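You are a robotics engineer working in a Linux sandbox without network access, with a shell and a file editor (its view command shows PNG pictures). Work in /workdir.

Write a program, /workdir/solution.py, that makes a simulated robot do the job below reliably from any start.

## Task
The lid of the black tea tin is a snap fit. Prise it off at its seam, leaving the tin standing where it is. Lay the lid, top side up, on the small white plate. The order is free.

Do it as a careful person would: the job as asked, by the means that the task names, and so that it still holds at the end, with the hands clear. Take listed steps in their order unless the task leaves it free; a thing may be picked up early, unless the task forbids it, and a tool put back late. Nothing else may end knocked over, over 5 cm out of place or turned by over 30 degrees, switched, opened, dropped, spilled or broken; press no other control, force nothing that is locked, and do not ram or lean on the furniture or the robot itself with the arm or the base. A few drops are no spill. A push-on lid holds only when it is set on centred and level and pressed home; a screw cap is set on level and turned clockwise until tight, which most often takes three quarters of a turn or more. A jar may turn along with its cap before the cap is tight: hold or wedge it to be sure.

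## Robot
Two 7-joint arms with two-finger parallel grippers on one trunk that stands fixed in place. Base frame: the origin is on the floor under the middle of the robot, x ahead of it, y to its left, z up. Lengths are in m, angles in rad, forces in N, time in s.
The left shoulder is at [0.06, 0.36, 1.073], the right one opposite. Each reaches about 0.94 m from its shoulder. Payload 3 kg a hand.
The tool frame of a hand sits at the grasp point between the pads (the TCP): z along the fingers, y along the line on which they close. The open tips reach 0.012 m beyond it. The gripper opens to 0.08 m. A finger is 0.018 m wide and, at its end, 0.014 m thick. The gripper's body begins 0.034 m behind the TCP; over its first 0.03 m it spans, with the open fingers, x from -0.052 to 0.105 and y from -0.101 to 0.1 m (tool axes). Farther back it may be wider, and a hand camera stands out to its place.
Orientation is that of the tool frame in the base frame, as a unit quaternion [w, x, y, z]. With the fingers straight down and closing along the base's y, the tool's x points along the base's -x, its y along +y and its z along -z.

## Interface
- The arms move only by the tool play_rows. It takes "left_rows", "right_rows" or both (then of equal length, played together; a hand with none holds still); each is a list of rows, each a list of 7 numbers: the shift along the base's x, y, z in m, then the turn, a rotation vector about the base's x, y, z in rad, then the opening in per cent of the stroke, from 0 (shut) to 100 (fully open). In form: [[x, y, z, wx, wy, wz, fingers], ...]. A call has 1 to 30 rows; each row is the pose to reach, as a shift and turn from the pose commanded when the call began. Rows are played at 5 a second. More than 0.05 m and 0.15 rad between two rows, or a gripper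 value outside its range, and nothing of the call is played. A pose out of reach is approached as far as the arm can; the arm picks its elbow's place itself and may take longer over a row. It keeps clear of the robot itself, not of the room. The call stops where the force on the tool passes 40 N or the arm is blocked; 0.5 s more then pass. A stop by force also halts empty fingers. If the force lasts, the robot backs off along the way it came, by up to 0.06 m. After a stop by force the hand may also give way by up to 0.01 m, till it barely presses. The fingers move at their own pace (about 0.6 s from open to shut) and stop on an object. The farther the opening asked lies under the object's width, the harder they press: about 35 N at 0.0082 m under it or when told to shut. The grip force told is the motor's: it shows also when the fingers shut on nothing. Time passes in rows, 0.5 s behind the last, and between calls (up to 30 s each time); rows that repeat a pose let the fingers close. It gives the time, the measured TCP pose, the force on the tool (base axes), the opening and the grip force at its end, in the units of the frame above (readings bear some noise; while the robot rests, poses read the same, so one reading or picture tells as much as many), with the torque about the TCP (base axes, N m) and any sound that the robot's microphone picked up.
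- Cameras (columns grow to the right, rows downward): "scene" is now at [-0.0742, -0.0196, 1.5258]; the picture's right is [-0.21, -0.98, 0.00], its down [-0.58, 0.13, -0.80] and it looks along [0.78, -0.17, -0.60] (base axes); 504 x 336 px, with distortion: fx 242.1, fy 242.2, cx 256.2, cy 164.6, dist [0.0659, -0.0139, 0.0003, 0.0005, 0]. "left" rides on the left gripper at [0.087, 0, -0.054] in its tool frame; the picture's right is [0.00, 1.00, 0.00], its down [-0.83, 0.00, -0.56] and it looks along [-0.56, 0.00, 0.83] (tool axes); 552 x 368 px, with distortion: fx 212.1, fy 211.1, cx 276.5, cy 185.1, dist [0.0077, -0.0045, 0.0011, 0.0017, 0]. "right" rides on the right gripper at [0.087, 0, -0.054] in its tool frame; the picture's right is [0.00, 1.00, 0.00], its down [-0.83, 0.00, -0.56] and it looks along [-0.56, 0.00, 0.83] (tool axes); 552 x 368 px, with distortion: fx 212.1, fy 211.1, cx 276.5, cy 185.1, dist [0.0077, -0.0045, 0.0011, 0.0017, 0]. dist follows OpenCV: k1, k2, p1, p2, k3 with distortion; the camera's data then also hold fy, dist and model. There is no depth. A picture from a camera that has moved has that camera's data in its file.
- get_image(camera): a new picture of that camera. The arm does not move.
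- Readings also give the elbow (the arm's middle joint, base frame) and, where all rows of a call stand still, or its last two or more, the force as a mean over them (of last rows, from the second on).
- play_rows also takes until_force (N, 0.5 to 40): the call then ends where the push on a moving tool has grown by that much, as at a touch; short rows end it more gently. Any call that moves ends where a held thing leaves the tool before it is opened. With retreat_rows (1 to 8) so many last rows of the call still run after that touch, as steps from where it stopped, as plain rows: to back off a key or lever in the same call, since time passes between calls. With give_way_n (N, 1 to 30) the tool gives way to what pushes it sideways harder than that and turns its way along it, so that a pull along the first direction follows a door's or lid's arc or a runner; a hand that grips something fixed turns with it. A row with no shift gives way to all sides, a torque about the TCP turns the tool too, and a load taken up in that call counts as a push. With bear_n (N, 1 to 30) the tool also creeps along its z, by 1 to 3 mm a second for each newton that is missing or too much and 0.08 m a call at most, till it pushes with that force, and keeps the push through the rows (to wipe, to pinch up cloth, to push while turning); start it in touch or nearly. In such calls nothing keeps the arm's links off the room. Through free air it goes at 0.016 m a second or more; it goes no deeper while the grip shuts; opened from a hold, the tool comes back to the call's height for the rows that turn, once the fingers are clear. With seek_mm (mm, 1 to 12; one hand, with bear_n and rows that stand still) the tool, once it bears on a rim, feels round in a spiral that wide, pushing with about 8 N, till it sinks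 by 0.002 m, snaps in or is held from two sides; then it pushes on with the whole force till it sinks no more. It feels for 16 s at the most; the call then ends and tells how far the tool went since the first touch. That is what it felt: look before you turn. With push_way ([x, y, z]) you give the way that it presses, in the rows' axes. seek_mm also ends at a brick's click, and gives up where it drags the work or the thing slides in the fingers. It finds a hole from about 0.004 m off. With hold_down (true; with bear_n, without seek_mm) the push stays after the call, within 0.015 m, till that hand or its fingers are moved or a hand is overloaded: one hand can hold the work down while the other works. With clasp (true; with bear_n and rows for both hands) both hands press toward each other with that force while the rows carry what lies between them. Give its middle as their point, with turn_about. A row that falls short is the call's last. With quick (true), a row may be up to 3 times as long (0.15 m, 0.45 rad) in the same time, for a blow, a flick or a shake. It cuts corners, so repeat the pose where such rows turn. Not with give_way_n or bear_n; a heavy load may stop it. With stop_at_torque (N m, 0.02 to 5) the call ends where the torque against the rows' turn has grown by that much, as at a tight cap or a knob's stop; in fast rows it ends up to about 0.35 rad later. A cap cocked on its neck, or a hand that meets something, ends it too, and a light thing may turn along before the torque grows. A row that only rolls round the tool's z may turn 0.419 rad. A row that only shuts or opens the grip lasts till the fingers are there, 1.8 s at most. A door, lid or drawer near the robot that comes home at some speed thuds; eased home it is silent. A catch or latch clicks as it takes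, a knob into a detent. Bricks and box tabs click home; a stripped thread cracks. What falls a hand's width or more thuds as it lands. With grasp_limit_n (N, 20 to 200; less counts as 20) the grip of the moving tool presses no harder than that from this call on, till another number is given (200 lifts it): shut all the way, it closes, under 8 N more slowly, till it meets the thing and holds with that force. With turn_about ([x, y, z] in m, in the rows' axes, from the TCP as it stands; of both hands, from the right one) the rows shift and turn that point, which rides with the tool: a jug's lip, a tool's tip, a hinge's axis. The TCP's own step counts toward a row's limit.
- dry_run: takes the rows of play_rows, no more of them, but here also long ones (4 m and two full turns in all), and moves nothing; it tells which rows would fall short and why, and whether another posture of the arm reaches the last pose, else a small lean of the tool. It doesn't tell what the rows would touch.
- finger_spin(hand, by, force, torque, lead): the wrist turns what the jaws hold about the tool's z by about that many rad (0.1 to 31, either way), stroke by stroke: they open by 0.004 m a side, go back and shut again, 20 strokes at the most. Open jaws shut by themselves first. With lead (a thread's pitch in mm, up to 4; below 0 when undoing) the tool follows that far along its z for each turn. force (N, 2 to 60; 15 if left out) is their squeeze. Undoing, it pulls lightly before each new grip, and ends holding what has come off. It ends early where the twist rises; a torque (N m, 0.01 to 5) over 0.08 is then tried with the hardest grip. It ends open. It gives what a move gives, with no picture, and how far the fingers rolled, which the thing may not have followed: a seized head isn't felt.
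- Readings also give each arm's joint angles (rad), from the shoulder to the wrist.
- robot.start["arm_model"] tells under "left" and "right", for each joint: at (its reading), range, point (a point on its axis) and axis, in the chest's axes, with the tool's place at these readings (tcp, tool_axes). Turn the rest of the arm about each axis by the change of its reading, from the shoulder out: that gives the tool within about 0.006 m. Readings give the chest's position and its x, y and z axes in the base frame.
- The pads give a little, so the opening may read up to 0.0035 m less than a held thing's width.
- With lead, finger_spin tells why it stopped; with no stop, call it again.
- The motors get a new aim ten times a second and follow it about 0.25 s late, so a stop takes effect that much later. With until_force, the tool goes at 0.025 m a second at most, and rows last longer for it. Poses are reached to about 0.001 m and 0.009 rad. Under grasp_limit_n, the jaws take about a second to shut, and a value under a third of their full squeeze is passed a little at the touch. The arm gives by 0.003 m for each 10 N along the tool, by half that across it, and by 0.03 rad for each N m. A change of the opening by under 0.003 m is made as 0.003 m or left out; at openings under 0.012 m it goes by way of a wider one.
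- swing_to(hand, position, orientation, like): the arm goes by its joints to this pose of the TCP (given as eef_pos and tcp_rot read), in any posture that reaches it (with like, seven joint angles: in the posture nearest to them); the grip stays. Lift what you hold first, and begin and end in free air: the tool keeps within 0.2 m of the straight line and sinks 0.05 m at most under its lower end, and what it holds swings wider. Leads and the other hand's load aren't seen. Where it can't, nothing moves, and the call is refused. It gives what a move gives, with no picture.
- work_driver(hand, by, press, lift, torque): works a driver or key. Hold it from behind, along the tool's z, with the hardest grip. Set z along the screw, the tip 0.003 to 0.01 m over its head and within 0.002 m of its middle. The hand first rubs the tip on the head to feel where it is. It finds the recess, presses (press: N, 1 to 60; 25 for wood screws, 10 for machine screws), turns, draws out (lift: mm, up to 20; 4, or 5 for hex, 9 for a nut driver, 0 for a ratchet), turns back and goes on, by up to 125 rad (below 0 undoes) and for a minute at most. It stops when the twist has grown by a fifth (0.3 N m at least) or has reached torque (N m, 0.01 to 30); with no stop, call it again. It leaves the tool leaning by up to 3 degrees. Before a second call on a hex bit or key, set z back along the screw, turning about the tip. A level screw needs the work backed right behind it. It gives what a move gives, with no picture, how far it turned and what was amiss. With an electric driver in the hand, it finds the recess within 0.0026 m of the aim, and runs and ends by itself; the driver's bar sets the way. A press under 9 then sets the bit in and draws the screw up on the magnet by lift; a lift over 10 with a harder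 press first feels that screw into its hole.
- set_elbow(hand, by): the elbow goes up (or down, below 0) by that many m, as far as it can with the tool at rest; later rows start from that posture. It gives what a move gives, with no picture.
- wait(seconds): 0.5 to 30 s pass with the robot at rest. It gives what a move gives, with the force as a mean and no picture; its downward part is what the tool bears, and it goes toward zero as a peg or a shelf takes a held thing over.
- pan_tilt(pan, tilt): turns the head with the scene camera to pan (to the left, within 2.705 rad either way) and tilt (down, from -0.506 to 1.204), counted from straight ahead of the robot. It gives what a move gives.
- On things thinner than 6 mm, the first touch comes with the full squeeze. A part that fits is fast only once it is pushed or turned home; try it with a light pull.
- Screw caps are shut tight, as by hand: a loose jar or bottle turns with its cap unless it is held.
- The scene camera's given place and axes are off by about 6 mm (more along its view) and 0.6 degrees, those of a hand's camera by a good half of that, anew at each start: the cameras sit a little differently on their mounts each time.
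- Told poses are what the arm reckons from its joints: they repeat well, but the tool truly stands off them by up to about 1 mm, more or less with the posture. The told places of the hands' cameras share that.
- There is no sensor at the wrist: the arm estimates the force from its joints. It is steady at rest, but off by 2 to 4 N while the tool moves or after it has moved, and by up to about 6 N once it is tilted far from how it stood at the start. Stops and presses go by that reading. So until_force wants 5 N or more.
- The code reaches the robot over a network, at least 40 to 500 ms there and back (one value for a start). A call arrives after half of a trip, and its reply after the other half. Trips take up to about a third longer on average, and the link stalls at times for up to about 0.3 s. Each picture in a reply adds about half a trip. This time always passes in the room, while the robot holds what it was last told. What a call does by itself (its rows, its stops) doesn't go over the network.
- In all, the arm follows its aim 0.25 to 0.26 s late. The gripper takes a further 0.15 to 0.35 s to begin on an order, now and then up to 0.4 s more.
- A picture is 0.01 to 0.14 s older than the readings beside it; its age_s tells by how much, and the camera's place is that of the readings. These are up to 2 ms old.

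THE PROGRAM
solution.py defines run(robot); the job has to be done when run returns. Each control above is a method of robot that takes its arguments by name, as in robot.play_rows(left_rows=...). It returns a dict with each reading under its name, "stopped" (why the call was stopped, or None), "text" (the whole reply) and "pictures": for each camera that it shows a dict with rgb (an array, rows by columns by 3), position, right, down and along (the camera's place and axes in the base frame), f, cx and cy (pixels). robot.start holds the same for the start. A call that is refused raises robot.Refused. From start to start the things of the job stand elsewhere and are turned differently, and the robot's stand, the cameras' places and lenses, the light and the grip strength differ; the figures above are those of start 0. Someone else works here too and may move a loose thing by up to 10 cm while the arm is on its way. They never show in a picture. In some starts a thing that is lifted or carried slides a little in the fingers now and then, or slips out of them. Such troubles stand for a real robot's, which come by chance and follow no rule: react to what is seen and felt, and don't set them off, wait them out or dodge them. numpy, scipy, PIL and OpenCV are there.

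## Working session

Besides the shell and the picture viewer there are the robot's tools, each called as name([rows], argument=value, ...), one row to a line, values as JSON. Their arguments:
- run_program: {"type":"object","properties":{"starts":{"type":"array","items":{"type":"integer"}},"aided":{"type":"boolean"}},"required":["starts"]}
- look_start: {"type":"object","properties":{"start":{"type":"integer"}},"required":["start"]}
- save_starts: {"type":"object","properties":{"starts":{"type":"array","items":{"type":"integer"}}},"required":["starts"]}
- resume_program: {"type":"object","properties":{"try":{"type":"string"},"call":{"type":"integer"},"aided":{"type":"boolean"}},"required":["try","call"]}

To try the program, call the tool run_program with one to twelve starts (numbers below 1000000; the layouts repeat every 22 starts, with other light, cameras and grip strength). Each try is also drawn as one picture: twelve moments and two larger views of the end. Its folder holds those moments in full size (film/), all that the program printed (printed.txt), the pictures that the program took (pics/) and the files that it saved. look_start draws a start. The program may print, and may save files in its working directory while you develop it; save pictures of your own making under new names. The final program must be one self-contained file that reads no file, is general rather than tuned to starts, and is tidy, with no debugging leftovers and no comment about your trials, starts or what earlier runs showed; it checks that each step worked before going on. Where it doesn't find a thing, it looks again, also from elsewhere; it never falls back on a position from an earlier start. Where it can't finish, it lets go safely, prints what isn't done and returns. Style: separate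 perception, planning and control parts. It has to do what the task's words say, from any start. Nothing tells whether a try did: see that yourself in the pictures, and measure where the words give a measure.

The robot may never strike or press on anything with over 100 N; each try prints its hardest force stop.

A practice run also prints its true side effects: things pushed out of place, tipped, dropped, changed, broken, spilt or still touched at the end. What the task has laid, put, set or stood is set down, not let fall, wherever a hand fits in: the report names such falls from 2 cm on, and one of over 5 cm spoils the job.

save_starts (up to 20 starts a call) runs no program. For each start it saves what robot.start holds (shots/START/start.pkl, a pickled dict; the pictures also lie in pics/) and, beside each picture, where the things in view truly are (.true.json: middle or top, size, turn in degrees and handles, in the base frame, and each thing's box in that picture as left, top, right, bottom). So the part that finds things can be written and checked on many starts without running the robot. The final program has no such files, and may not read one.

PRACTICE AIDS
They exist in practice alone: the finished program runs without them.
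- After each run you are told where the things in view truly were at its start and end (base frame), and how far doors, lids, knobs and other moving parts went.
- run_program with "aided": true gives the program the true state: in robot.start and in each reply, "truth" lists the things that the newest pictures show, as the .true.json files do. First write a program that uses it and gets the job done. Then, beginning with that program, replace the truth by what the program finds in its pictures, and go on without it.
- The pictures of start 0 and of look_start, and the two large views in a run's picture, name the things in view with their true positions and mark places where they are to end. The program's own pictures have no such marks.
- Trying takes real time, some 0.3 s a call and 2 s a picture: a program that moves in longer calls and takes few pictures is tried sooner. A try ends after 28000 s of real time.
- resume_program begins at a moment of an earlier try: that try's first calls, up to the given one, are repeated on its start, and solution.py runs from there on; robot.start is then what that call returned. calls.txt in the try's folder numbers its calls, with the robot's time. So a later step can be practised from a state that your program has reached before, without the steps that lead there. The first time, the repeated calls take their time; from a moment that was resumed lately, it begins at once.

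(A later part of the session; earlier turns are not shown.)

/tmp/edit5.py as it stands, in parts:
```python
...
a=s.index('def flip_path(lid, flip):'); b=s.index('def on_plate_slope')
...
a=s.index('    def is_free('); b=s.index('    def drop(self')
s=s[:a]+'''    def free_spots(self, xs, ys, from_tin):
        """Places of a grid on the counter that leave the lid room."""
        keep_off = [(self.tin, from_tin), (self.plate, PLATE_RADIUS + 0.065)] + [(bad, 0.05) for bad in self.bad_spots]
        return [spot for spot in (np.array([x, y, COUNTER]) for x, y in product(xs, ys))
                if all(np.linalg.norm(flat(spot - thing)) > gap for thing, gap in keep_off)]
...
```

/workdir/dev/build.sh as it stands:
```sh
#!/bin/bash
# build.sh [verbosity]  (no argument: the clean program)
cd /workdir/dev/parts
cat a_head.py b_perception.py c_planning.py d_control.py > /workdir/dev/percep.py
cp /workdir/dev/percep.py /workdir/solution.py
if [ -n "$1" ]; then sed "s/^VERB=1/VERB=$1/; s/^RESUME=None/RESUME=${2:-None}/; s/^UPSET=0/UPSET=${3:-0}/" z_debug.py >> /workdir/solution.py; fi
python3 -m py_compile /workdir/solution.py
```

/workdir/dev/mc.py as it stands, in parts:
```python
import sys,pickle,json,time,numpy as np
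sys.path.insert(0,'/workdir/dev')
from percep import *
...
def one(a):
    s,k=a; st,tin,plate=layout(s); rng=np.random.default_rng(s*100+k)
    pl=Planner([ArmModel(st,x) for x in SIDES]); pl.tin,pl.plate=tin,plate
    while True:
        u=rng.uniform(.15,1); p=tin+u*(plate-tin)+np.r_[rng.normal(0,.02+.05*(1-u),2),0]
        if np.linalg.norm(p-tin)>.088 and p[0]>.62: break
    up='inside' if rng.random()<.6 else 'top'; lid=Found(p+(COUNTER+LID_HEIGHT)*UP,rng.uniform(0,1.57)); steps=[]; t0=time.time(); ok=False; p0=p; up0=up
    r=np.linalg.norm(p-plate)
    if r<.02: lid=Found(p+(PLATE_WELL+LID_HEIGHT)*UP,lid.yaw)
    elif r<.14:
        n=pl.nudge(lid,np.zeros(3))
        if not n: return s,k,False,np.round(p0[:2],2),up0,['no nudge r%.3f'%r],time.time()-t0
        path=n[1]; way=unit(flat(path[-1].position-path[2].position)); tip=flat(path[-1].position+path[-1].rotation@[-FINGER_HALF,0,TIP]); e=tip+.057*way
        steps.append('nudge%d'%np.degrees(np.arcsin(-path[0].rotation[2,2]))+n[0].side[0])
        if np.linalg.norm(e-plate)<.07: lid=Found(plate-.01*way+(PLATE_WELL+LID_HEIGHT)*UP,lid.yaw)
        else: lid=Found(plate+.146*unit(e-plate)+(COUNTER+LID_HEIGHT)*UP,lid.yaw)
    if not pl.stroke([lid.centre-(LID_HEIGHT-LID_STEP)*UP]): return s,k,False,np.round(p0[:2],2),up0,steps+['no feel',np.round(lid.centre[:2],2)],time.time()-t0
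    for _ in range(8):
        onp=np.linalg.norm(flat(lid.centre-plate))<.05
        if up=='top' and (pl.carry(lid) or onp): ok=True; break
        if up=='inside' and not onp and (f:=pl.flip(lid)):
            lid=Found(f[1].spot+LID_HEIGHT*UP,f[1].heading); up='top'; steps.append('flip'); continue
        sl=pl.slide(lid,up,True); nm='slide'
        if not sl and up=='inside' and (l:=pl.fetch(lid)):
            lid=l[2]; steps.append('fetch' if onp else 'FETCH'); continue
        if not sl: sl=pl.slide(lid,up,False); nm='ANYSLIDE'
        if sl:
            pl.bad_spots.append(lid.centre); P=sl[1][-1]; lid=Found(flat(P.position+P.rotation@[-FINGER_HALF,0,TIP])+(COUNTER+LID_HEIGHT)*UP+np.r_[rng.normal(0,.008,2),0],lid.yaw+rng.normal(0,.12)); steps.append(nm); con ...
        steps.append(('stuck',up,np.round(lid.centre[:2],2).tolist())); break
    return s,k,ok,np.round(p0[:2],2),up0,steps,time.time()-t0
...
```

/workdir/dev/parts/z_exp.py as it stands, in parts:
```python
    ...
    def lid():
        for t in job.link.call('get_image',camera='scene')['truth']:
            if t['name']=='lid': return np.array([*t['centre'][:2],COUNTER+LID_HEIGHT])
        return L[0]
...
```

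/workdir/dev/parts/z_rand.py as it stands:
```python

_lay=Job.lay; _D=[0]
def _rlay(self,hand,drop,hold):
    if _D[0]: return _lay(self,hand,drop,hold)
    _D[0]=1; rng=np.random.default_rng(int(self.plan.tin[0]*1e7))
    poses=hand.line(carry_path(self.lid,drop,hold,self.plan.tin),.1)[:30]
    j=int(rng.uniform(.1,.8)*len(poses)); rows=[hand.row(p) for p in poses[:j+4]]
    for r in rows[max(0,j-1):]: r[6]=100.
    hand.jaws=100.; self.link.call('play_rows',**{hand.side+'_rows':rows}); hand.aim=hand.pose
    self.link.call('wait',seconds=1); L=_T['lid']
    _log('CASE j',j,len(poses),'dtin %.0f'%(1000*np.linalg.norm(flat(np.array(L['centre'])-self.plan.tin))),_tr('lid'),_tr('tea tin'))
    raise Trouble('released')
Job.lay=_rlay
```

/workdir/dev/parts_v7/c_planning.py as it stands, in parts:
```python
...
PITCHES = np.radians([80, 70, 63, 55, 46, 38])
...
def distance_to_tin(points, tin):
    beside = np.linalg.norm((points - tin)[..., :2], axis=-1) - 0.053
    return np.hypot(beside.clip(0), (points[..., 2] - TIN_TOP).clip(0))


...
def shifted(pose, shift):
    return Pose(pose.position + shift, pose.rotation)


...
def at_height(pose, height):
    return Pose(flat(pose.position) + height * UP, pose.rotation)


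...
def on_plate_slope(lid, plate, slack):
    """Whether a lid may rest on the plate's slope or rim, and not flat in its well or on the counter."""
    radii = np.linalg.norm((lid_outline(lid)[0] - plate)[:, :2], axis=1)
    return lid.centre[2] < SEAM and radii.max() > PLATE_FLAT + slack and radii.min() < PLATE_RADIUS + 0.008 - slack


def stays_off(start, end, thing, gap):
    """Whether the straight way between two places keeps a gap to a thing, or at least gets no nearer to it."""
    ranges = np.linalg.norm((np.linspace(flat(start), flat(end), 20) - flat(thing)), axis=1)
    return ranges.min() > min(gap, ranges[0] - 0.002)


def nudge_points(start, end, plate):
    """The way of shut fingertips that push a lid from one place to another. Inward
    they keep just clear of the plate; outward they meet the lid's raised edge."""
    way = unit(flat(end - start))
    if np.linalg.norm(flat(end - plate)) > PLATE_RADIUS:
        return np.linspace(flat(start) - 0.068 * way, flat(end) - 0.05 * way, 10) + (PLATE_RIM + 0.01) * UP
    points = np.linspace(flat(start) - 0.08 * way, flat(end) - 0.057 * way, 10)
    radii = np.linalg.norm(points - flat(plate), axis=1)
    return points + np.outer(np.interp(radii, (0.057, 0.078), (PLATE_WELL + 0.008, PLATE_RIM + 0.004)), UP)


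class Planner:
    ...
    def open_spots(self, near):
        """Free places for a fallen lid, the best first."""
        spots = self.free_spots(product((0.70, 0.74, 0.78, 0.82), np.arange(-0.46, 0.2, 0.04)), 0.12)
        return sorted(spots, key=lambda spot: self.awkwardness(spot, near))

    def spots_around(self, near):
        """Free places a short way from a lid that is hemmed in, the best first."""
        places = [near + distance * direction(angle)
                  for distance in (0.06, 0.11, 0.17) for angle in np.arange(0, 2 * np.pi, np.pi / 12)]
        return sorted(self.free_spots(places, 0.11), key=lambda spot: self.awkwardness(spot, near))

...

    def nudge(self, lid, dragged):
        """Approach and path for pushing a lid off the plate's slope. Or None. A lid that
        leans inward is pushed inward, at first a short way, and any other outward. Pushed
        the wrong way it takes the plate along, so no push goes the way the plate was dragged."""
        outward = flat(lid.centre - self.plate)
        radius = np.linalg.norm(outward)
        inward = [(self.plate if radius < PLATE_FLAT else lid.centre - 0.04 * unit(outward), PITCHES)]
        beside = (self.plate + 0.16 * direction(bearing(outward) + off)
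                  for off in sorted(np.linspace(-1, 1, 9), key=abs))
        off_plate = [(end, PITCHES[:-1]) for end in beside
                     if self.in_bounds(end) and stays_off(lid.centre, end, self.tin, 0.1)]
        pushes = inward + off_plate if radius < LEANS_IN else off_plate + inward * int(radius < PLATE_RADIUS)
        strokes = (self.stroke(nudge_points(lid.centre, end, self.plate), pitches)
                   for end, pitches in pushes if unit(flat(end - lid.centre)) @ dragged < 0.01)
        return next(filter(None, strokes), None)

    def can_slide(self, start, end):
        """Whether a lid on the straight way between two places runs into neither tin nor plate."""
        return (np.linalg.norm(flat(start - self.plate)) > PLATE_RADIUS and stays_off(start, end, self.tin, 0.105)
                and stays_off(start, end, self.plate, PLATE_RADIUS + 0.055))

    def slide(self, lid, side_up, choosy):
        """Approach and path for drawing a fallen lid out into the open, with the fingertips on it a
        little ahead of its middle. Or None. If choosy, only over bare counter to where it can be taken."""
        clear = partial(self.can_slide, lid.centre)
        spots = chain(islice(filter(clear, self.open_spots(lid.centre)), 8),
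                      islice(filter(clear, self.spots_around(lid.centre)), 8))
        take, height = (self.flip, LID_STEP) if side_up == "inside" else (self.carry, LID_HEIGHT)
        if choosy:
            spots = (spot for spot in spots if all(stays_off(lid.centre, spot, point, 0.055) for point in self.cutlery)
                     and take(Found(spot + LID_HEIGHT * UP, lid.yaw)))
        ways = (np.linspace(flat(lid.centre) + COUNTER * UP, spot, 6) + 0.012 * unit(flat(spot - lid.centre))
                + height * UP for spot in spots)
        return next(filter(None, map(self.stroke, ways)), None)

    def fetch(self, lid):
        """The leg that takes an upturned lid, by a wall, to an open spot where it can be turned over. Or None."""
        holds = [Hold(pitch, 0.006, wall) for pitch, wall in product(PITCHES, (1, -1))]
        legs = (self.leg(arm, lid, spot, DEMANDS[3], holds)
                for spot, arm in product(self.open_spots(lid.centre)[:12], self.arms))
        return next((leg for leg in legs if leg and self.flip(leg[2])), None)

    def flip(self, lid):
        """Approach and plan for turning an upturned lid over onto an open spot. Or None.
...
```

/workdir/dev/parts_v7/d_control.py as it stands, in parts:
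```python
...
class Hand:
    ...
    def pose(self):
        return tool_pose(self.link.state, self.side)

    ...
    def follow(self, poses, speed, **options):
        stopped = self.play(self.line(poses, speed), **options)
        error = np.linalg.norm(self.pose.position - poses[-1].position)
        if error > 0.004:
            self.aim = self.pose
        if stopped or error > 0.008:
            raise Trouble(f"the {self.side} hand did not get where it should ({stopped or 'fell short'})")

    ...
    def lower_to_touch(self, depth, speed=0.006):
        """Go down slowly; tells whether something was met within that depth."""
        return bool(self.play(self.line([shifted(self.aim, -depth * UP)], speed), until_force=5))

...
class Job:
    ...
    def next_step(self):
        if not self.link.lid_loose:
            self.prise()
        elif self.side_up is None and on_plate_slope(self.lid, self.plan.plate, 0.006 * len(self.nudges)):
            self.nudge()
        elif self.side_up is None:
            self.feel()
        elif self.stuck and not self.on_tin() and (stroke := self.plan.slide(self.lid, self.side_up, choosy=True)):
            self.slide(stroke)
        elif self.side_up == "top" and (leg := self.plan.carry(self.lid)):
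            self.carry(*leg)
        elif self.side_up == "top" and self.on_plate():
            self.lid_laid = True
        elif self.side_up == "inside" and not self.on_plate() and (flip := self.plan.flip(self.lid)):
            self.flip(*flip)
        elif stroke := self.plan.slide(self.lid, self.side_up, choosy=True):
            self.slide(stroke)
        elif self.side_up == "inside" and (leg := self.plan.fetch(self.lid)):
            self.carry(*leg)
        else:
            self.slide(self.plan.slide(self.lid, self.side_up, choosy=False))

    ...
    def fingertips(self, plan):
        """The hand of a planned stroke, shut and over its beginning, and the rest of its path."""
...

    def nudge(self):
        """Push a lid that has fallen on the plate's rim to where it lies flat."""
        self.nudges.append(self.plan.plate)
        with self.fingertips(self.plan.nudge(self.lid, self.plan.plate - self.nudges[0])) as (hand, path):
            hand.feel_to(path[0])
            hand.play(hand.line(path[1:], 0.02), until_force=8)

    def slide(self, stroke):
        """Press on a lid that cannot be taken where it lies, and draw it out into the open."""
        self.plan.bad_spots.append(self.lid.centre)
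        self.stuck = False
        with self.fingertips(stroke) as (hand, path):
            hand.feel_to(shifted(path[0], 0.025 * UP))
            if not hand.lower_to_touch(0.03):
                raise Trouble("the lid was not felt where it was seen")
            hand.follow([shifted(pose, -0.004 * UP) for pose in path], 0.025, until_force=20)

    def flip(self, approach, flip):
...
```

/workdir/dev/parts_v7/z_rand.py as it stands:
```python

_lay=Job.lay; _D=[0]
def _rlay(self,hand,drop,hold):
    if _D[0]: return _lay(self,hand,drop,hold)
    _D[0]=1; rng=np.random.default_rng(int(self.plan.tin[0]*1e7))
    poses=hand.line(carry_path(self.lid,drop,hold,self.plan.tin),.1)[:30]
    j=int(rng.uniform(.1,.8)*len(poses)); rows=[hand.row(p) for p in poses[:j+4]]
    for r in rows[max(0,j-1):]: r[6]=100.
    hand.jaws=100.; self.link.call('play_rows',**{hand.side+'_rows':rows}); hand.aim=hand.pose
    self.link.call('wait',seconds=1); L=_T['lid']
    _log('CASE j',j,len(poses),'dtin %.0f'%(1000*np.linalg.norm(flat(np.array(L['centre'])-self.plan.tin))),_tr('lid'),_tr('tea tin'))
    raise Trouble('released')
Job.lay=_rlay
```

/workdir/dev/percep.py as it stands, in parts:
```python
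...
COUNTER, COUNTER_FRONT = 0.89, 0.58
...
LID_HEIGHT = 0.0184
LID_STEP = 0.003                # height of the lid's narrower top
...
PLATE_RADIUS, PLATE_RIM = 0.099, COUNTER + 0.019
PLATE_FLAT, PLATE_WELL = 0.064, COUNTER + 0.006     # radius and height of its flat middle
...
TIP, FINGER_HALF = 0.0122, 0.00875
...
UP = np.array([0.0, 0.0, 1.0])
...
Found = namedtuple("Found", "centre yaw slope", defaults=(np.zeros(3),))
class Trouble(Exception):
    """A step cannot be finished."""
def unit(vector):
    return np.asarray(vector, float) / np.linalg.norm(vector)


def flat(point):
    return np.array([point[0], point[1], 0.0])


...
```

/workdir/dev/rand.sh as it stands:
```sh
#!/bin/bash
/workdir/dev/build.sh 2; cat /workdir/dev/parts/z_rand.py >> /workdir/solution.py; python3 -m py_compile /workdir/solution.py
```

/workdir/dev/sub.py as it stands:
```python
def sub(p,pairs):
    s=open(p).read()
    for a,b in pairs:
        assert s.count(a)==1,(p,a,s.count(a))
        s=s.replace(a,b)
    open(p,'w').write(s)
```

```bash
cd /workdir/dev && cat > /tmp/e.py <<'E'
import sys; sys.path.insert(0,'/workdir/dev')
from sub import sub
sub('/workdir/dev/parts/c_planning.py',[
('''def nudge_points(start, end, plate):
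    """The way of shut fingertips that push a lid from one place to another. Inward
    they keep just clear of the plate; outward they meet the lid's raised edge."""
    way = unit(flat(end - start))
    if np.linalg.norm(flat(end - plate)) > PLATE_RADIUS:
        return np.linspace(flat(start) - 0.068 * way, flat(end) - 0.05 * way, 10) + (PLATE_RIM + 0.01) * UP
    points = np.linspace(flat(start) - 0.08 * way, flat(end) - 0.057 * way, 10)
    radii = np.linalg.norm(points - flat(plate), axis=1)
    return points + np.outer(np.interp(radii, (0.057, 0.078), (PLATE_WELL + 0.008, PLATE_RIM + 0.004)), UP)
''','''def escort(start, end, height, leads=(-0.068, -0.05)):
    """The way of fingertips that take a lid from one place to another. leads: how
    far ahead of its middle they are at either end; by default they push from behind."""
    way = unit(flat(end - start))
    return np.linspace(flat(start) + leads[0] * way, flat(end) + leads[1] * way, 10) + height * UP


def nudge_points(start, end, plate):
    """The way of fingertips that push a lid off the plate's slope. Inward they keep
    just clear of the plate; outward they meet the lid's raised edge."""
    if np.linalg.norm(flat(end - plate)) > PLATE_RADIUS:
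        return escort(start, end, PLATE_RIM + 0.01)
    points = escort(start, end, 0, (-0.08, -0.057))
    radii = np.linalg.norm(points - flat(plate), axis=1)
    return points + np.outer(np.interp(radii, (0.057, 0.078), (PLATE_WELL + 0.008, PLATE_RIM + 0.004)), UP)
'''),
('''    def nudge(self, lid, dragged):
        """Approach and path for pushing a lid off the plate's slope. Or None. A lid that
        leans inward is pushed inward, at first a short way, and any other outward. Pushed
        the wrong way it takes the plate along, so no push goes the way the plate was dragged."""
        outward = flat(lid.centre - self.plate)
''','''    def nudge(self, lid, earlier):
        """Approach and path for pushing a lid off the plate's slope, if it is on it. Or None.
        A lid that leans inward is pushed inward, at first a short way, and any other outward.
        Pushed the wrong way it takes the plate along, so no push goes the way the plate has
        been dragged. earlier: where the plate stood at each push so far."""
        if not on_plate_slope(lid, self.plate, 0.006 * len(earlier)):
            return None
        outward, dragged = flat(lid.centre - self.plate), self.plate - [*earlier, self.plate][0]
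'''),
('''    def can_slide(self, start, end):
        """Whether a lid on the straight way between two places runs into neither tin nor plate."""
        return (np.linalg.norm(flat(start - self.plate)) > PLATE_RADIUS and stays_off(start, end, self.tin, 0.105)
                and stays_off(start, end, self.plate, PLATE_RADIUS + 0.055))

    def slide(self, lid, side_up, choosy):
        """Approach and path for drawing a fallen lid out into the open, with the fingertips on it a
        little ahead of its middle. Or None. If choosy, only over bare counter to where it can be taken."""
        clear = partial(self.can_slide, lid.centre)
        spots = chain(islice(filter(clear, self.open_spots(lid.centre)), 8),
                      islice(filter(clear, self.spots_around(lid.centre)), 8))
        take, height = (self.flip, LID_STEP) if side_up == "inside" else (self.carry, LID_HEIGHT)
        if choosy:
            spots = (spot for spot in spots if all(stays_off(lid.centre, spot, point, 0.055) for point in self.cutlery)
                     and take(Found(spot + LID_HEIGHT * UP, lid.yaw)))
        ways = (np.linspace(flat(lid.centre) + COUNTER * UP, spot, 6) + 0.012 * unit(flat(spot - lid.centre))
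                + height * UP for spot in spots)
        return next(filter(None, map(self.stroke, ways)), None)
''','''    def can_slide(self, start, end):
        """Whether a lid on the straight way between two places runs into neither tin nor plate."""
        return (np.linalg.norm(flat(start - self.plate)) > PLATE_RADIUS and stays_off(start, end, self.tin, 0.105)
                and stays_off(start, end, self.plate, PLATE_RADIUS + 0.055))

    def slide_stroke(self, start, end, side_up):
        """An upturned lid is drawn with the fingertips in it. The top is too slippery for
        that, so any other is pushed from behind, if there is room. Or None."""
        if side_up == "inside":
            return self.stroke(escort(start, end, COUNTER + LID_STEP, (0.012, 0.012)))
        points = escort(start, end, COUNTER + 0.014)
        room = min(np.linalg.norm(flat(points[0] - self.plate)) - PLATE_RADIUS, distance_to_tin(points[0], self.tin))
        return self.stroke(points, PITCHES[:4]) if room > 0.02 else None

    def slide(self, lid, side_up, choosy):
        """Approach and path for sliding a fallen lid out into the open. Or None.
        If choosy, only over bare counter to where it can be taken."""
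        clear = partial(self.can_slide, lid.centre)
        take = self.flip if side_up == "inside" else self.carry
        for spot in chain(islice(filter(clear, self.open_spots(lid.centre)), 8),
                          filter(clear, self.spots_around(lid.centre))):
            bare = all(stays_off(lid.centre, spot, point, 0.055) for point in self.cutlery)
            stroke = (bare or not choosy) and self.slide_stroke(lid.centre, spot, side_up)
            if stroke and (not choosy or take(Found(spot + LID_HEIGHT * UP, lid.yaw))):
                return stroke
        return None
'''),
])
sub('/workdir/dev/parts/d_control.py',[
('''        elif self.side_up is None and on_plate_slope(self.lid, self.plan.plate, 0.006 * len(self.nudges)):
            self.nudge()
''','''        elif self.side_up is None and (stroke := self.plan.nudge(self.lid, self.nudges)):
            self.nudge(stroke)
'''),
('''    def nudge(self):
''','''    def nudge(self, stroke):
'''),
('''        with self.fingertips(self.plan.nudge(self.lid, self.plan.plate - self.nudges[0])) as (hand, path):
''','''        with self.fingertips(stroke) as (hand, path):
'''),
('''        """Press on a lid that cannot be taken where it lies, and draw it out into the open."""
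''','''        """Move a lid that cannot be taken where it lies out into the open."""
'''),
('''            if not hand.lower_to_touch(0.03):
                raise Trouble("the lid was not felt where it was seen")
            hand.follow([shifted(pose, -0.004 * UP) for pose in path], 0.025, until_force=20)
''','''            if hand.lower_to_touch(0.029) != (self.side_up == "inside"):
                raise Trouble("the lid was not felt where it was seen")
            hand.follow([shifted(pose, -0.004 * UP) for pose in path], 0.025, until_force=20)
'''),
])
s=open('mc.py').read()
s=s.replace("pl.nudge(lid,np.zeros(3))","pl.nudge(lid,[])").replace("rng.random()<.6 else","rng.random()<float(__import__('os').environ.get('PIN',.6)) else")
s=s.replace("""        if not n: return s,k,False,np.round(p0[:2],2),up0,['no nudge r%.3f'%r],time.time()-t0
""","""        if not n and not on_plate_slope(lid,plate,0): n=0
        elif not n: return s,k,False,np.round(p0[:2],2),up0,['no nudge r%.3f'%r],time.time()-t0
    if .02<=r<.14 and n:
""")
s=s.replace("lid=Found(flat(P.position+P.rotation@[-FINGER_HALF,0,TIP])+","lid=Found(flat(P.position+P.rotation@[-FINGER_HALF,0,TIP])+(up=='top')*.052*unit(flat(P.position-sl[1][2].position))+")
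open('mc.py','w').write(s)
E
python3 /tmp/e.py && ./build.sh && time OMP_NUM_THREADS=1 PIN=0 timeout 560 python3 mc.py 12
```

```text
ok 226 of 264 time mean 3.5 max 96.1
2 0 False [ 0.7  -0.02] top ['nudge46l', ('stuck', 'top', [0.8, -0.07])] 18s
3 2 False [0.9  0.12] top [('stuck', 'top', [0.9, 0.12])] 3s
3 6 False [1.   0.18] top ['no nudge r0.070'] 0s
3 8 False [0.92 0.12] top ['no nudge r0.131'] 0s
3 9 False [0.87 0.04] top ['no feel', array([0.87, 0.04])] 1s
7 8 True [ 0.79 -0.2 ] top ['ANYSLIDE', 'slide'] 96s
8 0 False [ 0.88 -0.03] top [('stuck', 'top', [0.88, -0.03])] 13s
8 3 False [0.89 0.01] top [('stuck', 'top', [0.89, 0.01])] 6s
8 6 False [0.86 0.01] top [('stuck', 'top', [0.86, 0.01])] 8s
8 8 False [0.92 0.01] top ['no nudge r0.127'] 0s
8 9 False [0.94 0.08] top ['no nudge r0.057'] 0s
9 0 False [0.75 0.07] top ['no feel', array([0.75, 0.07])] 2s
9 3 False [0.77 0.07] top ['no feel', array([0.77, 0.07])] 2s
10 9 False [0.9  0.07] top [('stuck', 'top', [0.9, 0.07])] 8s
10 11 False [0.92 0.06] top [('stuck', 'top', [0.92, 0.06])] 7s
13 4 False [ 0.87 -0.08] top [('stuck', 'top', [0.87, -0.08])] 13s
13 6 False [ 0.94 -0.15] top ['no feel', array([ 0.94, -0.15])] 0s
14 6 False [0.84 0.02] top [('stuck', 'top', [0.84, 0.02])] 13s
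15 0 False [ 0.95 -0.07] top ['no feel', array([ 0.95, -0.07])] 0s
15 1 False [ 0.92 -0.16] top ['no feel', array([ 0.92, -0.16])] 0s
15 3 False [0.93 0.06] top ['no nudge r0.055'] 0s
15 11 False [ 0.9  -0.15] top ['ANYSLIDE', ('stuck', 'top', [0.91, -0.2])] 37s
16 9 False [ 0.95 -0.11] top [('stuck', 'top', [0.95, -0.11])] 7s
16 11 False [ 0.98 -0.15] top ['no feel', array([ 0.98, -0.15])] 0s
20 4 False [0.92 0.08] top ['no nudge r0.135'] 0s
20 5 False [0.92 0.11] top ['no nudge r0.101'] 0s
20 7 False [0.95 0.08] top ['no nudge r0.135'] 0s
21 0 False [ 0.89 -0.19] top ['nudge70r', ('stuck', 'top', [0.91, -0.27])] 7s
21 1 False [ 0.86 -0.04] top ['no nudge r0.135'] 0s
21 2 False [ 0.78 -0.04] top [('stuck', 'top', [0.78, -0.04])] 6s
21 3 False [ 0.95 -0.12] top ['no feel', array([ 0.95, -0.12])] 0s
21 4 False [ 0.86 -0.11] top ['no nudge r0.095'] 2s
21 5 False [ 0.94 -0.12] top ['no feel', array([ 0.94, -0.12])] 0s
21 6 False [ 0.91 -0.16] top ['nudge62r', ('stuck', 'top', [0.93, -0.27])] 6s
21 7 False [ 0.85 -0.11] top ['no nudge r0.108'] 0s
21 8 False [ 0.87 -0.13] top ['no nudge r0.087'] 3s
21 9 False [ 0.88 -0.2 ] top ['no nudge r0.101'] 2s
21 10 False [ 0.94 -0.15] top ['nudge62r', 'no feel', array([ 0.95, -0.14])] 1s
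21 11 False [ 0.88 -0.07] top ['nudge62r', 'no feel', array([ 0.95, -0.12])] 1s
real	7m44.994s
user	15m16.572s
sys	0m0.497s
```

```bash
cd /workdir/dev && cat > /tmp/e.py <<'E'
import sys; sys.path.insert(0,'/workdir/dev')
from sub import sub
s=open('/workdir/dev/parts/c_planning.py').read()
i=s.index('    def slide_stroke('); j=s.index('    def fetch(')
s=s[:i]+'''    def slide_stroke(self, start, end, side_up, choosy):
        """An upturned lid is drawn with the fingertips in it, any other pushed from behind. The last
        resort is to stroke its top, which is slippery and follows only a little. Or None."""
        if side_up == "inside":
            return self.stroke(escort(start, end, COUNTER + LID_STEP, (0.012, 0.012)))
        if not choosy:
            return self.stroke(escort(start, start + 0.04 * unit(flat(end - start)), COUNTER + LID_HEIGHT, (0, 0)))
        points = escort(start, end, COUNTER + LID_HEIGHT - LID_STEP)
        room = min(np.linalg.norm(flat(points[0] - self.plate)) - PLATE_RADIUS, distance_to_tin(points[0], self.tin))
        return self.stroke(points, PITCHES[:4]) if room > 0.02 else None

    def slide(self, lid, side_up, choosy):
        """Approach and path for sliding a fallen lid out into the open. Or None.
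        If choosy, only over bare counter to where it can be taken."""
        clear = partial(self.can_slide, lid.centre)
        take = self.flip if side_up == "inside" else self.carry
        for spot in chain(islice(filter(clear, self.open_spots(lid.centre)), 8),
                          islice(filter(clear, self.spots_around(lid.centre)), 12)):
            bare = all(stays_off(lid.centre, spot, point, 0.055) for point in self.cutlery)
            stroke = (bare or not choosy) and self.slide_stroke(lid.centre, spot, side_up, choosy)
            if stroke and (not choosy or take(Found(spot + LID_HEIGHT * UP, lid.yaw))):
                return stroke
        return None

'''+s[j:]
open('/workdir/dev/parts/c_planning.py','w').write(s)
sub('/workdir/dev/parts/d_control.py',[
('''            if hand.lower_to_touch(0.029) != (self.side_up == "inside"):
                raise Trouble("the lid was not felt where it was seen")
            hand.follow([shifted(pose, -0.004 * UP) for pose in path], 0.025, until_force=20)
''','''            press = 0.002 if hand.lower_to_touch(0.03) else 0
            hand.follow([at_height(pose, hand.pose.position[2] - press) for pose in path], 0.025, until_force=20)
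'''),
])
E
python3 /tmp/e.py && ./build.sh 2 "(0.829,-0.033)"; grep -n "RESUME=" ../solution.py | head -2
```

```text
1551:RESUME=(0.829,-0.033)
```

resume_program(try="097_start274", call=97, aided=true)

```text
start 274: the program ran to its end; ended at 371 s after 84 calls; force stops 0; side effects: none; picture: runs/099_start274/film.png
truly, at the start (base frame, m): tea tin middle [0.829, -0.031, 0.946], turned 54.0 degrees; lid middle [0.829, -0.031, 0.997], turned 54.0 degrees; side plate middle [0.842, 0.275, 0.9], turned 10.0 degrees; table spoon middle [0.802, -0.174, 0.895], turned -90.0 degrees; gas range oven dial middle [0.555, 0.447, 0.803], turned to 0.0 degrees (shut 0.0, open 260.0)
truly, at the end (base frame, m): tea tin middle [0.829, -0.033, 0.946], turned 55.0 degrees; lid middle [0.834, 0.275, 0.905], turned 84.0 degrees; side plate middle [0.842, 0.275, 0.9], turned 10.0 degrees
truly, parts that move: gas range oven dial turns from 0 (shut) to 260 (open) degrees: 0 at the start, 0 to 0 on the way, 0 at the end; pot cabinet drawer slides from 0 (shut) to 390 (open) mm: 0 at the start, 0 to 0 on the way, 0 at the end; gas range front right knob turns from 0 (shut) to 160 (open) degrees: 0 at the start, 0 to 0 on the way, 0 at the end
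troubles 0
```

```bash
cd /workdir && grep -E "stage|touch|followed|!!" runs/099_start274/log.txt | cut -c1-170; for r in 091 092 093 097; do for d in runs/${r}_*; do grep -H "stage slide.*inside" $d/log.txt | head -1 | cut -c1-140; done; done
```

```text
#6 stage nudge left heading -12 pitch 80 side_up None t195 lid(845 125 890-908 y59 t0)
#20 stage feel left heading -17 pitch 70 side_up None t229 lid(845 125 890-908 y59 t0)
  #25 touch True tipz 0.9081 F [ 0.2 -1.4  3.1] lid(845 125 890-908 y59 t0)
#34 stage slide left heading -16 pitch 55 side_up top t263 lid(845 125 890-908 y59 t0)
  #39 touch False tipz 0.9003 F [ 0.  -2.1  1.4] lid(845 125 890-908 y59 t0)
  #40 followed z0.9150 o0.0 F [0.1 0.2 4.5] lid(744 143 890-908 y64 t0) sid(842 275 890-910 y10 t0) sw0.01 q6 0.10
#49 stage carry left heading -25 pitch 80 side_up top t311 lid(743 143 890-908 y64 t0)
  #71 touch True tipz 0.9113 F [ 0.1 -0.2  1.2] lid(834 275 896-914 y84 t0)
runs/093_start256/log.txt:#92 stage slide left heading -24 pitch 70 side_up inside t208 lid(751 65 890-908 y163 t180)
```

```bash
cd /workdir && grep ^end runs/093_start256/log.txt runs/097_start285/log.txt runs/097_start267/log.txt; grep -E "stage|!!|CASE" runs/097_start285/log.txt | cut -c1-150 | head -8; T=$(grep ^end runs/093_start256/log.txt | sed -E 's/.*tea\(([-0-9]+) ([-0-9]+).*/(\1e-3,\2e-3)/'); echo $T; dev/build.sh 2 "$T"
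```

```text
runs/093_start256/log.txt:end lid(693 207 896-914 y-138 t0) tea(785 -75 890-1003 y-131 t0)
runs/097_start285/log.txt:end lid(909 -139 896-926 y-168 t8) tea(752 -170 890-1003 y172 t0)
runs/097_start267/log.txt:end lid(966 242 896-914 y-8 t0) tea(738 -20 890-1003 y20 t0)
#7 stage prise right heading -8 pitch -0 side_up top t12 lid(752 -170 988-1006 y172 t0)
#36 stage carry right heading -8 pitch 63 side_up top t59 lid(751 -170 989-1007 y172 t0)
CASE j 13 18 dtin 163 lid(909 -139 896-926 y-168 t8) tea(752 -170 890-1003 y172 t0)
  #56 !! Trouble ('released',)
  #72 !! Trouble ('no hand reaches the lid where it lies',)
  #86 !! Trouble ('no hand reaches the lid where it lies',)
  #100 !! Trouble ('no hand reaches the lid where it lies',)
  #114 !! Trouble ('no hand reaches the lid where it lies',)
(785e-3,-75e-3)
```

resume_program(try="093_start256", call=92, aided=true)

```text
start 256: the program ran to its end; ended at 582 s after 129 calls; force stops 0; side effects: none; picture: runs/100_start256/film.png
truly, at the start (base frame, m): tea tin middle [0.785, -0.074, 0.946], turned -132.0 degrees; lid middle [0.785, -0.074, 0.997], turned -132.0 degrees; side plate middle [0.697, 0.211, 0.9], turned 125.0 degrees; table spoon middle [0.802, -0.321, 0.895], turned -90.0 degrees
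truly, at the end (base frame, m): tea tin middle [0.785, -0.075, 0.946], turned -131.0 degrees; lid middle [0.693, 0.206, 0.905], turned 42.0 degrees; side plate middle [0.697, 0.211, 0.9], turned 125.0 degrees
truly, parts that move: pot cabinet drawer slides from 0 (shut) to 390 (open) mm: 0 at the start, 0 to 0 on the way, 0 at the end; gas range oven dial turns from 0 (shut) to 260 (open) degrees: 0 at the start, 0 to 0 on the way, 0 at the end; gas range front right knob turns from 0 (shut) to 160 (open) degrees: 0 at the start, 0 to 0 on the way, 0 at the end
troubles 0
```

```bash
cd /workdir && grep -E "stage|touch|followed|!!" runs/100_start256/log.txt | cut -c1-170; dev/build.sh 2 "(0.752,-0.170)"
```

```text
#6 stage feel left heading -23 pitch 80 side_up None t220 lid(751 65 890-908 y163 t180)
  #13 touch True tipz 0.8927 F [-2.1  0.8 -0.7] lid(751 65 890-908 y163 t180)
#22 stage slide left heading -24 pitch 70 side_up inside t264 lid(751 65 890-908 y163 t180)
  #27 touch True tipz 0.8924 F [-1.4  1.2 -0.8] lid(750 65 890-908 y163 t180)
  #28 followed z0.9070 o0.0 F [1.  3.1 3.5] lid(666 31 890-908 y147 t180) sid(697 211 890-910 y125 t0) sw0.03 q6 0.32
#37 stage slide left heading -1 pitch 38 side_up inside t325 lid(666 31 890-908 y147 t180)
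  #42 touch True tipz 0.8940 F [-0.1  0.3  0.7] lid(663 31 890-908 y147 t180)
  #44 followed z0.9092 o0.0 F [-1.7  3.5  4.7] lid(702 -211 889-914 y142 t176) sid(697 211 890-910 y125 t0) sw0.18 q6 0.74
#54 stage flip right heading 52 pitch 70 side_up inside t398 lid(702 -211 889-914 y142 t176)
  #61 touch False tipz 0.9015 F [-2.1  1.8 -0.5] lid(702 -211 889-914 y142 t176)
  #64 followed z0.9513 o2.1 F [-1.9  2.3 -2.8] lid(838 -387 904-988 y-60 t80) sid(697 211 890-910 y125 t0) sw0.46 q6 1.07
  #65 touch True tipz 0.9254 F [-3.8  2.7 -2.7] lid(838 -387 890-974 y-60 t80)
#78 stage feel right heading -4 pitch 80 side_up None t466 lid(786 -415 890-908 y-70 t0)
  #83 touch True tipz 0.9079 F [-1.   1.1  0.9] lid(786 -415 890-908 y-70 t0)
#93 stage carry right heading -70 pitch 70 side_up top t507 lid(786 -415 890-908 y-70 t0)
  #116 touch True tipz 0.9114 F [-1.3  0.7  0.4] lid(693 206 896-914 y42 t0)
```

resume_program(try="097_start285", call=58, aided=true)

```text
start 285: the program ran to its end; ended at 234 s after 71 calls; force stops 0; side effects: tea tin/cap was dropped, not set down; picture: runs/101_start285/film.png
truly, at the start (base frame, m): tea tin middle [0.752, -0.17, 0.946], turned 172.0 degrees; lid middle [0.752, -0.17, 0.997], turned 172.0 degrees; side plate middle [0.954, -0.128, 0.9], turned -139.0 degrees
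truly, at the end (base frame, m): tea tin middle [0.752, -0.17, 0.946], turned 172.0 degrees; lid middle [0.909, -0.139, 0.911], turned -168.0 degrees; side plate middle [0.954, -0.128, 0.9], turned -139.0 degrees
truly, parts that move: pot cabinet drawer slides from 0 (shut) to 390 (open) mm: 0 at the start, 0 to 0 on the way, 0 at the end
Not done: the lid is not laid on the plate; no hand reaches the lid where it lies.
troubles 6
```

```bash
cd /workdir && dev/build.sh && awk 'length>120{print FILENAME": "FNR}' solution.py; python3 - <<'E'
import ast,re
s=open('/workdir/solution.py').read(); t=ast.parse(s)
names=set()
for n in ast.walk(t):
    if isinstance(n,(ast.FunctionDef,ast.ClassDef)): names.add(n.name)
    if isinstance(n,(ast.Import,ast.ImportFrom)): names|={a.asname or a.name for a in n.names}
for n in t.body:
    if isinstance(n,ast.Assign):
        for x in ast.walk(n.targets[0]):
            if isinstance(x,ast.Name): names.add(x.id)
print([n for n in names if len(re.findall(r'\b'+n+r'\b',s))<2])
E
wc -l solution.py; dev/rand.sh
```

```text
['run']
1474 solution.py
```

run_program(starts=[286,287,288,289,290,291,292,293,294,296,297,300], aided=true)

```text
start 286: the program ran to its end; ended at 247 s after 116 calls; force stops 0; side effects: none; picture: runs/102_start286/film.png
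truly, at the start (base frame, m): tea tin middle [0.652, -0.298, 0.946], turned -154.0 degrees; lid middle [0.652, -0.298, 0.997], turned -154.0 degrees; side plate middle [0.728, 0.013, 0.9], turned 58.0 degrees; table spoon middle [0.64, -0.402, 0.895], turned -90.0 degrees
truly, at the end (base frame, m): tea tin middle [0.652, -0.298, 0.946], turned -155.0 degrees; lid middle [0.725, 0.013, 0.905], turned -62.0 degrees; side plate middle [0.728, 0.013, 0.9], turned 58.0 degrees
truly, parts that move: pot cabinet drawer slides from 0 (shut) to 390 (open) mm: 0 at the start, 0 to 0 on the way, 0 at the end; gas range oven dial turns from 0 (shut) to 260 (open) degrees: 0 at the start, 0 to 0 on the way, 0 at the end
troubles 1

start 287: the program ran to its end; ended at 329 s after 159 calls; force stops 0; side effects: none; picture: runs/102_start287/film.png
truly, at the start (base frame, m): tea tin middle [0.742, -0.035, 0.946], turned 178.0 degrees; lid middle [0.742, -0.035, 0.997], turned 178.0 degrees; side plate middle [0.816, 0.237, 0.9], turned 109.0 degrees; table spoon middle [0.639, -0.302, 0.895], turned -90.0 degrees
truly, at the end (base frame, m): tea tin middle [0.742, -0.035, 0.946], turned 178.0 degrees; lid middle [0.812, 0.238, 0.905], turned 171.0 degrees; side plate middle [0.816, 0.237, 0.9], turned 109.0 degrees
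truly, parts that move: pot cabinet drawer slides from 0 (shut) to 390 (open) mm: 0 at the start, 0 to 0 on the way, 0 at the end; gas range oven dial turns from 0 (shut) to 260 (open) degrees: 0 at the start, 0 to 0 on the way, 0 at the end
troubles 1

start 288: the program ran to its end; ended at 424 s after 194 calls; force stops 0; side effects: none; picture: runs/102_start288/film.png
truly, at the start (base frame, m): tea tin middle [0.711, -0.149, 0.946], turned -57.0 degrees; lid middle [0.711, -0.149, 0.997], turned -57.0 degrees; side plate middle [0.719, 0.056, 0.9], turned -20.0 degrees; gas range oven dial middle [0.555, 0.397, 0.803], turned to 0.0 degrees (shut 0.0, open 260.0); table spoon middle [0.736, -0.402, 0.895], turned -90.0 degrees
truly, at the end (base frame, m): tea tin middle [0.712, -0.149, 0.946], turned -57.0 degrees; lid middle [0.721, 0.054, 0.905], turned -148.0 degrees; side plate middle [0.719, 0.056, 0.9], turned -20.0 degrees
truly, parts that move: gas range oven dial turns from 0 (shut) to 260 (open) degrees: 0 at the start, 0 to 0 on the way, 0 at the end; pot cabinet drawer slides from 0 (shut) to 390 (open) mm: 0 at the start, 0 to 0 on the way, 0 at the end
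troubles 1

start 289: the program ran to its end; ended at 258 s after 128 calls; force stops 0; side effects: none; picture: runs/102_start289/film.png
truly, at the start (base frame, m): tea tin middle [0.737, -0.021, 0.946], turned 20.0 degrees; lid middle [0.737, -0.021, 0.997], turned 20.0 degrees; side plate middle [0.969, 0.244, 0.9], turned -52.0 degrees; gas range oven dial middle [0.555, 0.447, 0.803], turned to 0.0 degrees (shut 0.0, open 260.0); table spoon middle [0.802, -0.226, 0.895], turned -90.0 degrees
truly, at the end (base frame, m): tea tin middle [0.738, -0.021, 0.946], turned 19.0 degrees; lid middle [0.915, 0.238, 0.905], turned -8.0 degrees; side plate middle [0.918, 0.239, 0.9], turned -52.0 degrees
truly, parts that move: gas range oven dial turns from 0 (shut) to 260 (open) degrees: 0 at the start, 0 to 0 on the way, 0 at the end; pot cabinet drawer slides from 0 (shut) to 390 (open) mm: 0 at the start, 0 to 0 on the way, 0 at the end
troubles 1

start 290: the program ran to its end; ended at 242 s after 117 calls; force stops 0; side effects: none; picture: runs/102_start290/film.png
truly, at the start (base frame, m): tea tin middle [0.644, -0.127, 0.946], turned 33.0 degrees; lid middle [0.644, -0.127, 0.997], turned 33.0 degrees; side plate middle [0.823, 0.273, 0.9], turned 82.0 degrees; gas range oven dial middle [0.555, 0.447, 0.803], turned to 0.0 degrees (shut 0.0, open 260.0); table spoon middle [0.802, -0.192, 0.895], turned -90.0 degrees
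truly, at the end (base frame, m): tea tin middle [0.644, -0.127, 0.946], turned 33.0 degrees; lid middle [0.822, 0.271, 0.905], turned 84.0 degrees; side plate middle [0.823, 0.273, 0.9], turned 82.0 degrees
truly, parts that move: gas range oven dial turns from 0 (shut) to 260 (open) degrees: 0 at the start, 0 to 0 on the way, 0 at the end; pot cabinet drawer slides from 0 (shut) to 390 (open) mm: 0 at the start, 0 to 0 on the way, 0 at the end; gas range front right knob turns from 0 (shut) to 160 (open) degrees: 0 at the start, 0 to 0 on the way, 0 at the end
troubles 1

start 291: the program ran to its end; ended at 608 s after 251 calls; force stops 0; side effects: none; picture: runs/102_start291/film.png
truly, at the start (base frame, m): tea tin middle [0.727, -0.117, 0.946], turned 135.0 degrees; lid middle [0.727, -0.117, 0.997], turned 135.0 degrees; side plate middle [0.789, 0.239, 0.9], turned -178.0 degrees; table spoon middle [0.706, -0.352, 0.895], turned -90.0 degrees
truly, at the end (base frame, m): tea tin middle [0.727, -0.117, 0.946], turned 135.0 degrees; lid middle [0.787, 0.241, 0.905], turned 118.0 degrees; side plate middle [0.789, 0.239, 0.9], turned -178.0 degrees
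truly, parts that move: pot cabinet drawer slides from 0 (shut) to 390 (open) mm: 0 at the start, 0 to 0 on the way, 0 at the end; gas range oven dial turns from 0 (shut) to 260 (open) degrees: 0 at the start, 0 to 0 on the way, 0 at the end; gas range front right knob turns from 0 (shut) to 160 (open) degrees: 0 at the start, 0 to 0 on the way, 0 at the end
troubles 2

start 292: the program ran to its end; ended at 279 s after 143 calls; force stops 0; side effects: none; picture: runs/102_start292/film.png
truly, at the start (base frame, m): tea tin middle [0.81, -0.063, 0.946], turned 23.0 degrees; lid middle [0.81, -0.063, 0.997], turned 23.0 degrees; side plate middle [0.688, 0.249, 0.9], turned 93.0 degrees; table spoon middle [0.802, -0.196, 0.895], turned -90.0 degrees
truly, at the end (base frame, m): tea tin middle [0.81, -0.063, 0.946], turned 23.0 degrees; lid middle [0.684, 0.252, 0.905], turned -10.0 degrees; side plate middle [0.688, 0.249, 0.9], turned 93.0 degrees
truly, parts that move: pot cabinet drawer slides from 0 (shut) to 390 (open) mm: 0 at the start, 0 to 0 on the way, 0 at the end; gas range oven dial turns from 0 (shut) to 260 (open) degrees: 0 at the start, 0 to 0 on the way, 0 at the end; gas range front right knob turns from 0 (shut) to 160 (open) degrees: 0 at the start, 0 to 0 on the way, 0 at the end
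troubles 1

start 293: the program ran to its end; ended at 364 s after 181 calls; force stops 0; side effects: none; picture: runs/102_start293/film.png
truly, at the start (base frame, m): tea tin middle [0.748, -0.297, 0.946], turned 162.0 degrees; lid middle [0.748, -0.297, 0.997], turned 162.0 degrees; side plate middle [0.674, 0.063, 0.9], turned -134.0 degrees
truly, at the end (base frame, m): tea tin middle [0.748, -0.296, 0.946], turned 162.0 degrees; lid middle [0.675, 0.065, 0.905], turned -168.0 degrees; side plate middle [0.674, 0.063, 0.9], turned -134.0 degrees
truly, parts that move: pot cabinet drawer slides from 0 (shut) to 390 (open) mm: 0 at the start, 0 to 0 on the way, 0 at the end; gas range oven dial turns from 0 (shut) to 260 (open) degrees: 0 at the start, 0 to 0 on the way, 0 at the end
troubles 2

start 294: the program ran to its end; ended at 454 s after 229 calls; force stops 0; side effects: none; picture: runs/102_start294/film.png
truly, at the start (base frame, m): tea tin middle [0.817, -0.173, 0.946], turned -123.0 degrees; lid middle [0.817, -0.173, 0.997], turned -123.0 degrees; side plate middle [0.944, 0.137, 0.9], turned -71.0 degrees
truly, at the end (base frame, m): tea tin middle [0.816, -0.172, 0.946], turned -123.0 degrees; lid middle [0.862, 0.037, 0.91], turned -131.0 degrees; side plate middle [0.95, 0.131, 0.9], turned -86.0 degrees
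truly, parts that move: pot cabinet drawer slides from 0 (shut) to 390 (open) mm: 0 at the start, 0 to 0 on the way, 0 at the end
Not done: the lid is not laid on the plate; no hand reaches the lid where it lies.
troubles 8

start 296: the program ran to its end; ended at 552 s after 218 calls; force stops 0; side effects: none; picture: runs/102_start296/film.png
truly, at the start (base frame, m): tea tin middle [0.829, -0.031, 0.946], turned 54.0 degrees; lid middle [0.829, -0.031, 0.997], turned 54.0 degrees; side plate middle [0.842, 0.275, 0.9], turned 10.0 degrees; gas range oven dial middle [0.555, 0.447, 0.803], turned to 0.0 degrees (shut 0.0, open 260.0); table spoon middle [0.802, -0.174, 0.895], turned -90.0 degrees
truly, at the end (base frame, m): tea tin middle [0.827, -0.031, 0.946], turned 54.0 degrees; lid middle [0.849, 0.278, 0.905], turned -6.0 degrees; side plate middle [0.856, 0.278, 0.9], turned -16.0 degrees
truly, parts that move: gas range oven dial turns from 0 (shut) to 260 (open) degrees: 0 at the start, 0 to 0 on the way, 0 at the end; pot cabinet drawer slides from 0 (shut) to 390 (open) mm: 0 at the start, 0 to 0 on the way, 0 at the end; gas range front right knob turns from 0 (shut) to 160 (open) degrees: 0 at the start, 0 to 0 on the way, 0 at the end
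troubles 1

start 297: the program ran to its end; ended at 209 s after 108 calls; force stops 0; side effects: none; picture: runs/102_start297/film.png
truly, at the start (base frame, m): tea tin middle [0.723, -0.128, 0.946], turned 149.0 degrees; lid middle [0.723, -0.128, 0.997], turned 149.0 degrees; side plate middle [0.689, 0.185, 0.9], turned -47.0 degrees; table spoon middle [0.846, -0.352, 0.895], turned -90.0 degrees
truly, at the end (base frame, m): tea tin middle [0.723, -0.128, 0.946], turned 149.0 degrees; lid middle [0.687, 0.186, 0.905], turned 164.0 degrees; side plate middle [0.689, 0.185, 0.9], turned -47.0 degrees
truly, parts that move: pot cabinet drawer slides from 0 (shut) to 390 (open) mm: 0 at the start, 0 to 0 on the way, 0 at the end; gas range oven dial turns from 0 (shut) to 260 (open) degrees: 0 at the start, 0 to 0 on the way, 0 at the end
troubles 1

start 300: the program ran to its end; ended at 296 s after 145 calls; force stops 0; side effects: none; picture: runs/102_start300/film.png
truly, at the start (base frame, m): tea tin middle [0.785, -0.074, 0.946], turned -132.0 degrees; lid middle [0.785, -0.074, 0.997], turned -132.0 degrees; side plate middle [0.697, 0.211, 0.9], turned 125.0 degrees; table spoon middle [0.802, -0.321, 0.895], turned -90.0 degrees; pot cabinet drawer middle [0.762, -0.168, 0.762], slid to 0.0 (shut 0.0, open 0.39); gas range oven dial middle [0.555, 0.397, 0.803], turned to 0.0 degrees (shut 0.0, open 260.0)
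truly, at the end (base frame, m): tea tin middle [0.786, -0.075, 0.946], turned -131.0 degrees; lid middle [0.695, 0.212, 0.905], turned -103.0 degrees; side plate middle [0.697, 0.211, 0.9], turned 125.0 degrees
truly, parts that move: pot cabinet drawer slides from 0 (shut) to 390 (open) mm: 0 at the start, 0 to 0 on the way, 0 at the end; gas range oven dial turns from 0 (shut) to 260 (open) degrees: 0 at the start, 0 to 0 on the way, 0 at the end; gas range front right knob turns from 0 (shut) to 160 (open) degrees: 0 at the start, 0 to 0 on the way, 0 at the end
troubles 1
```

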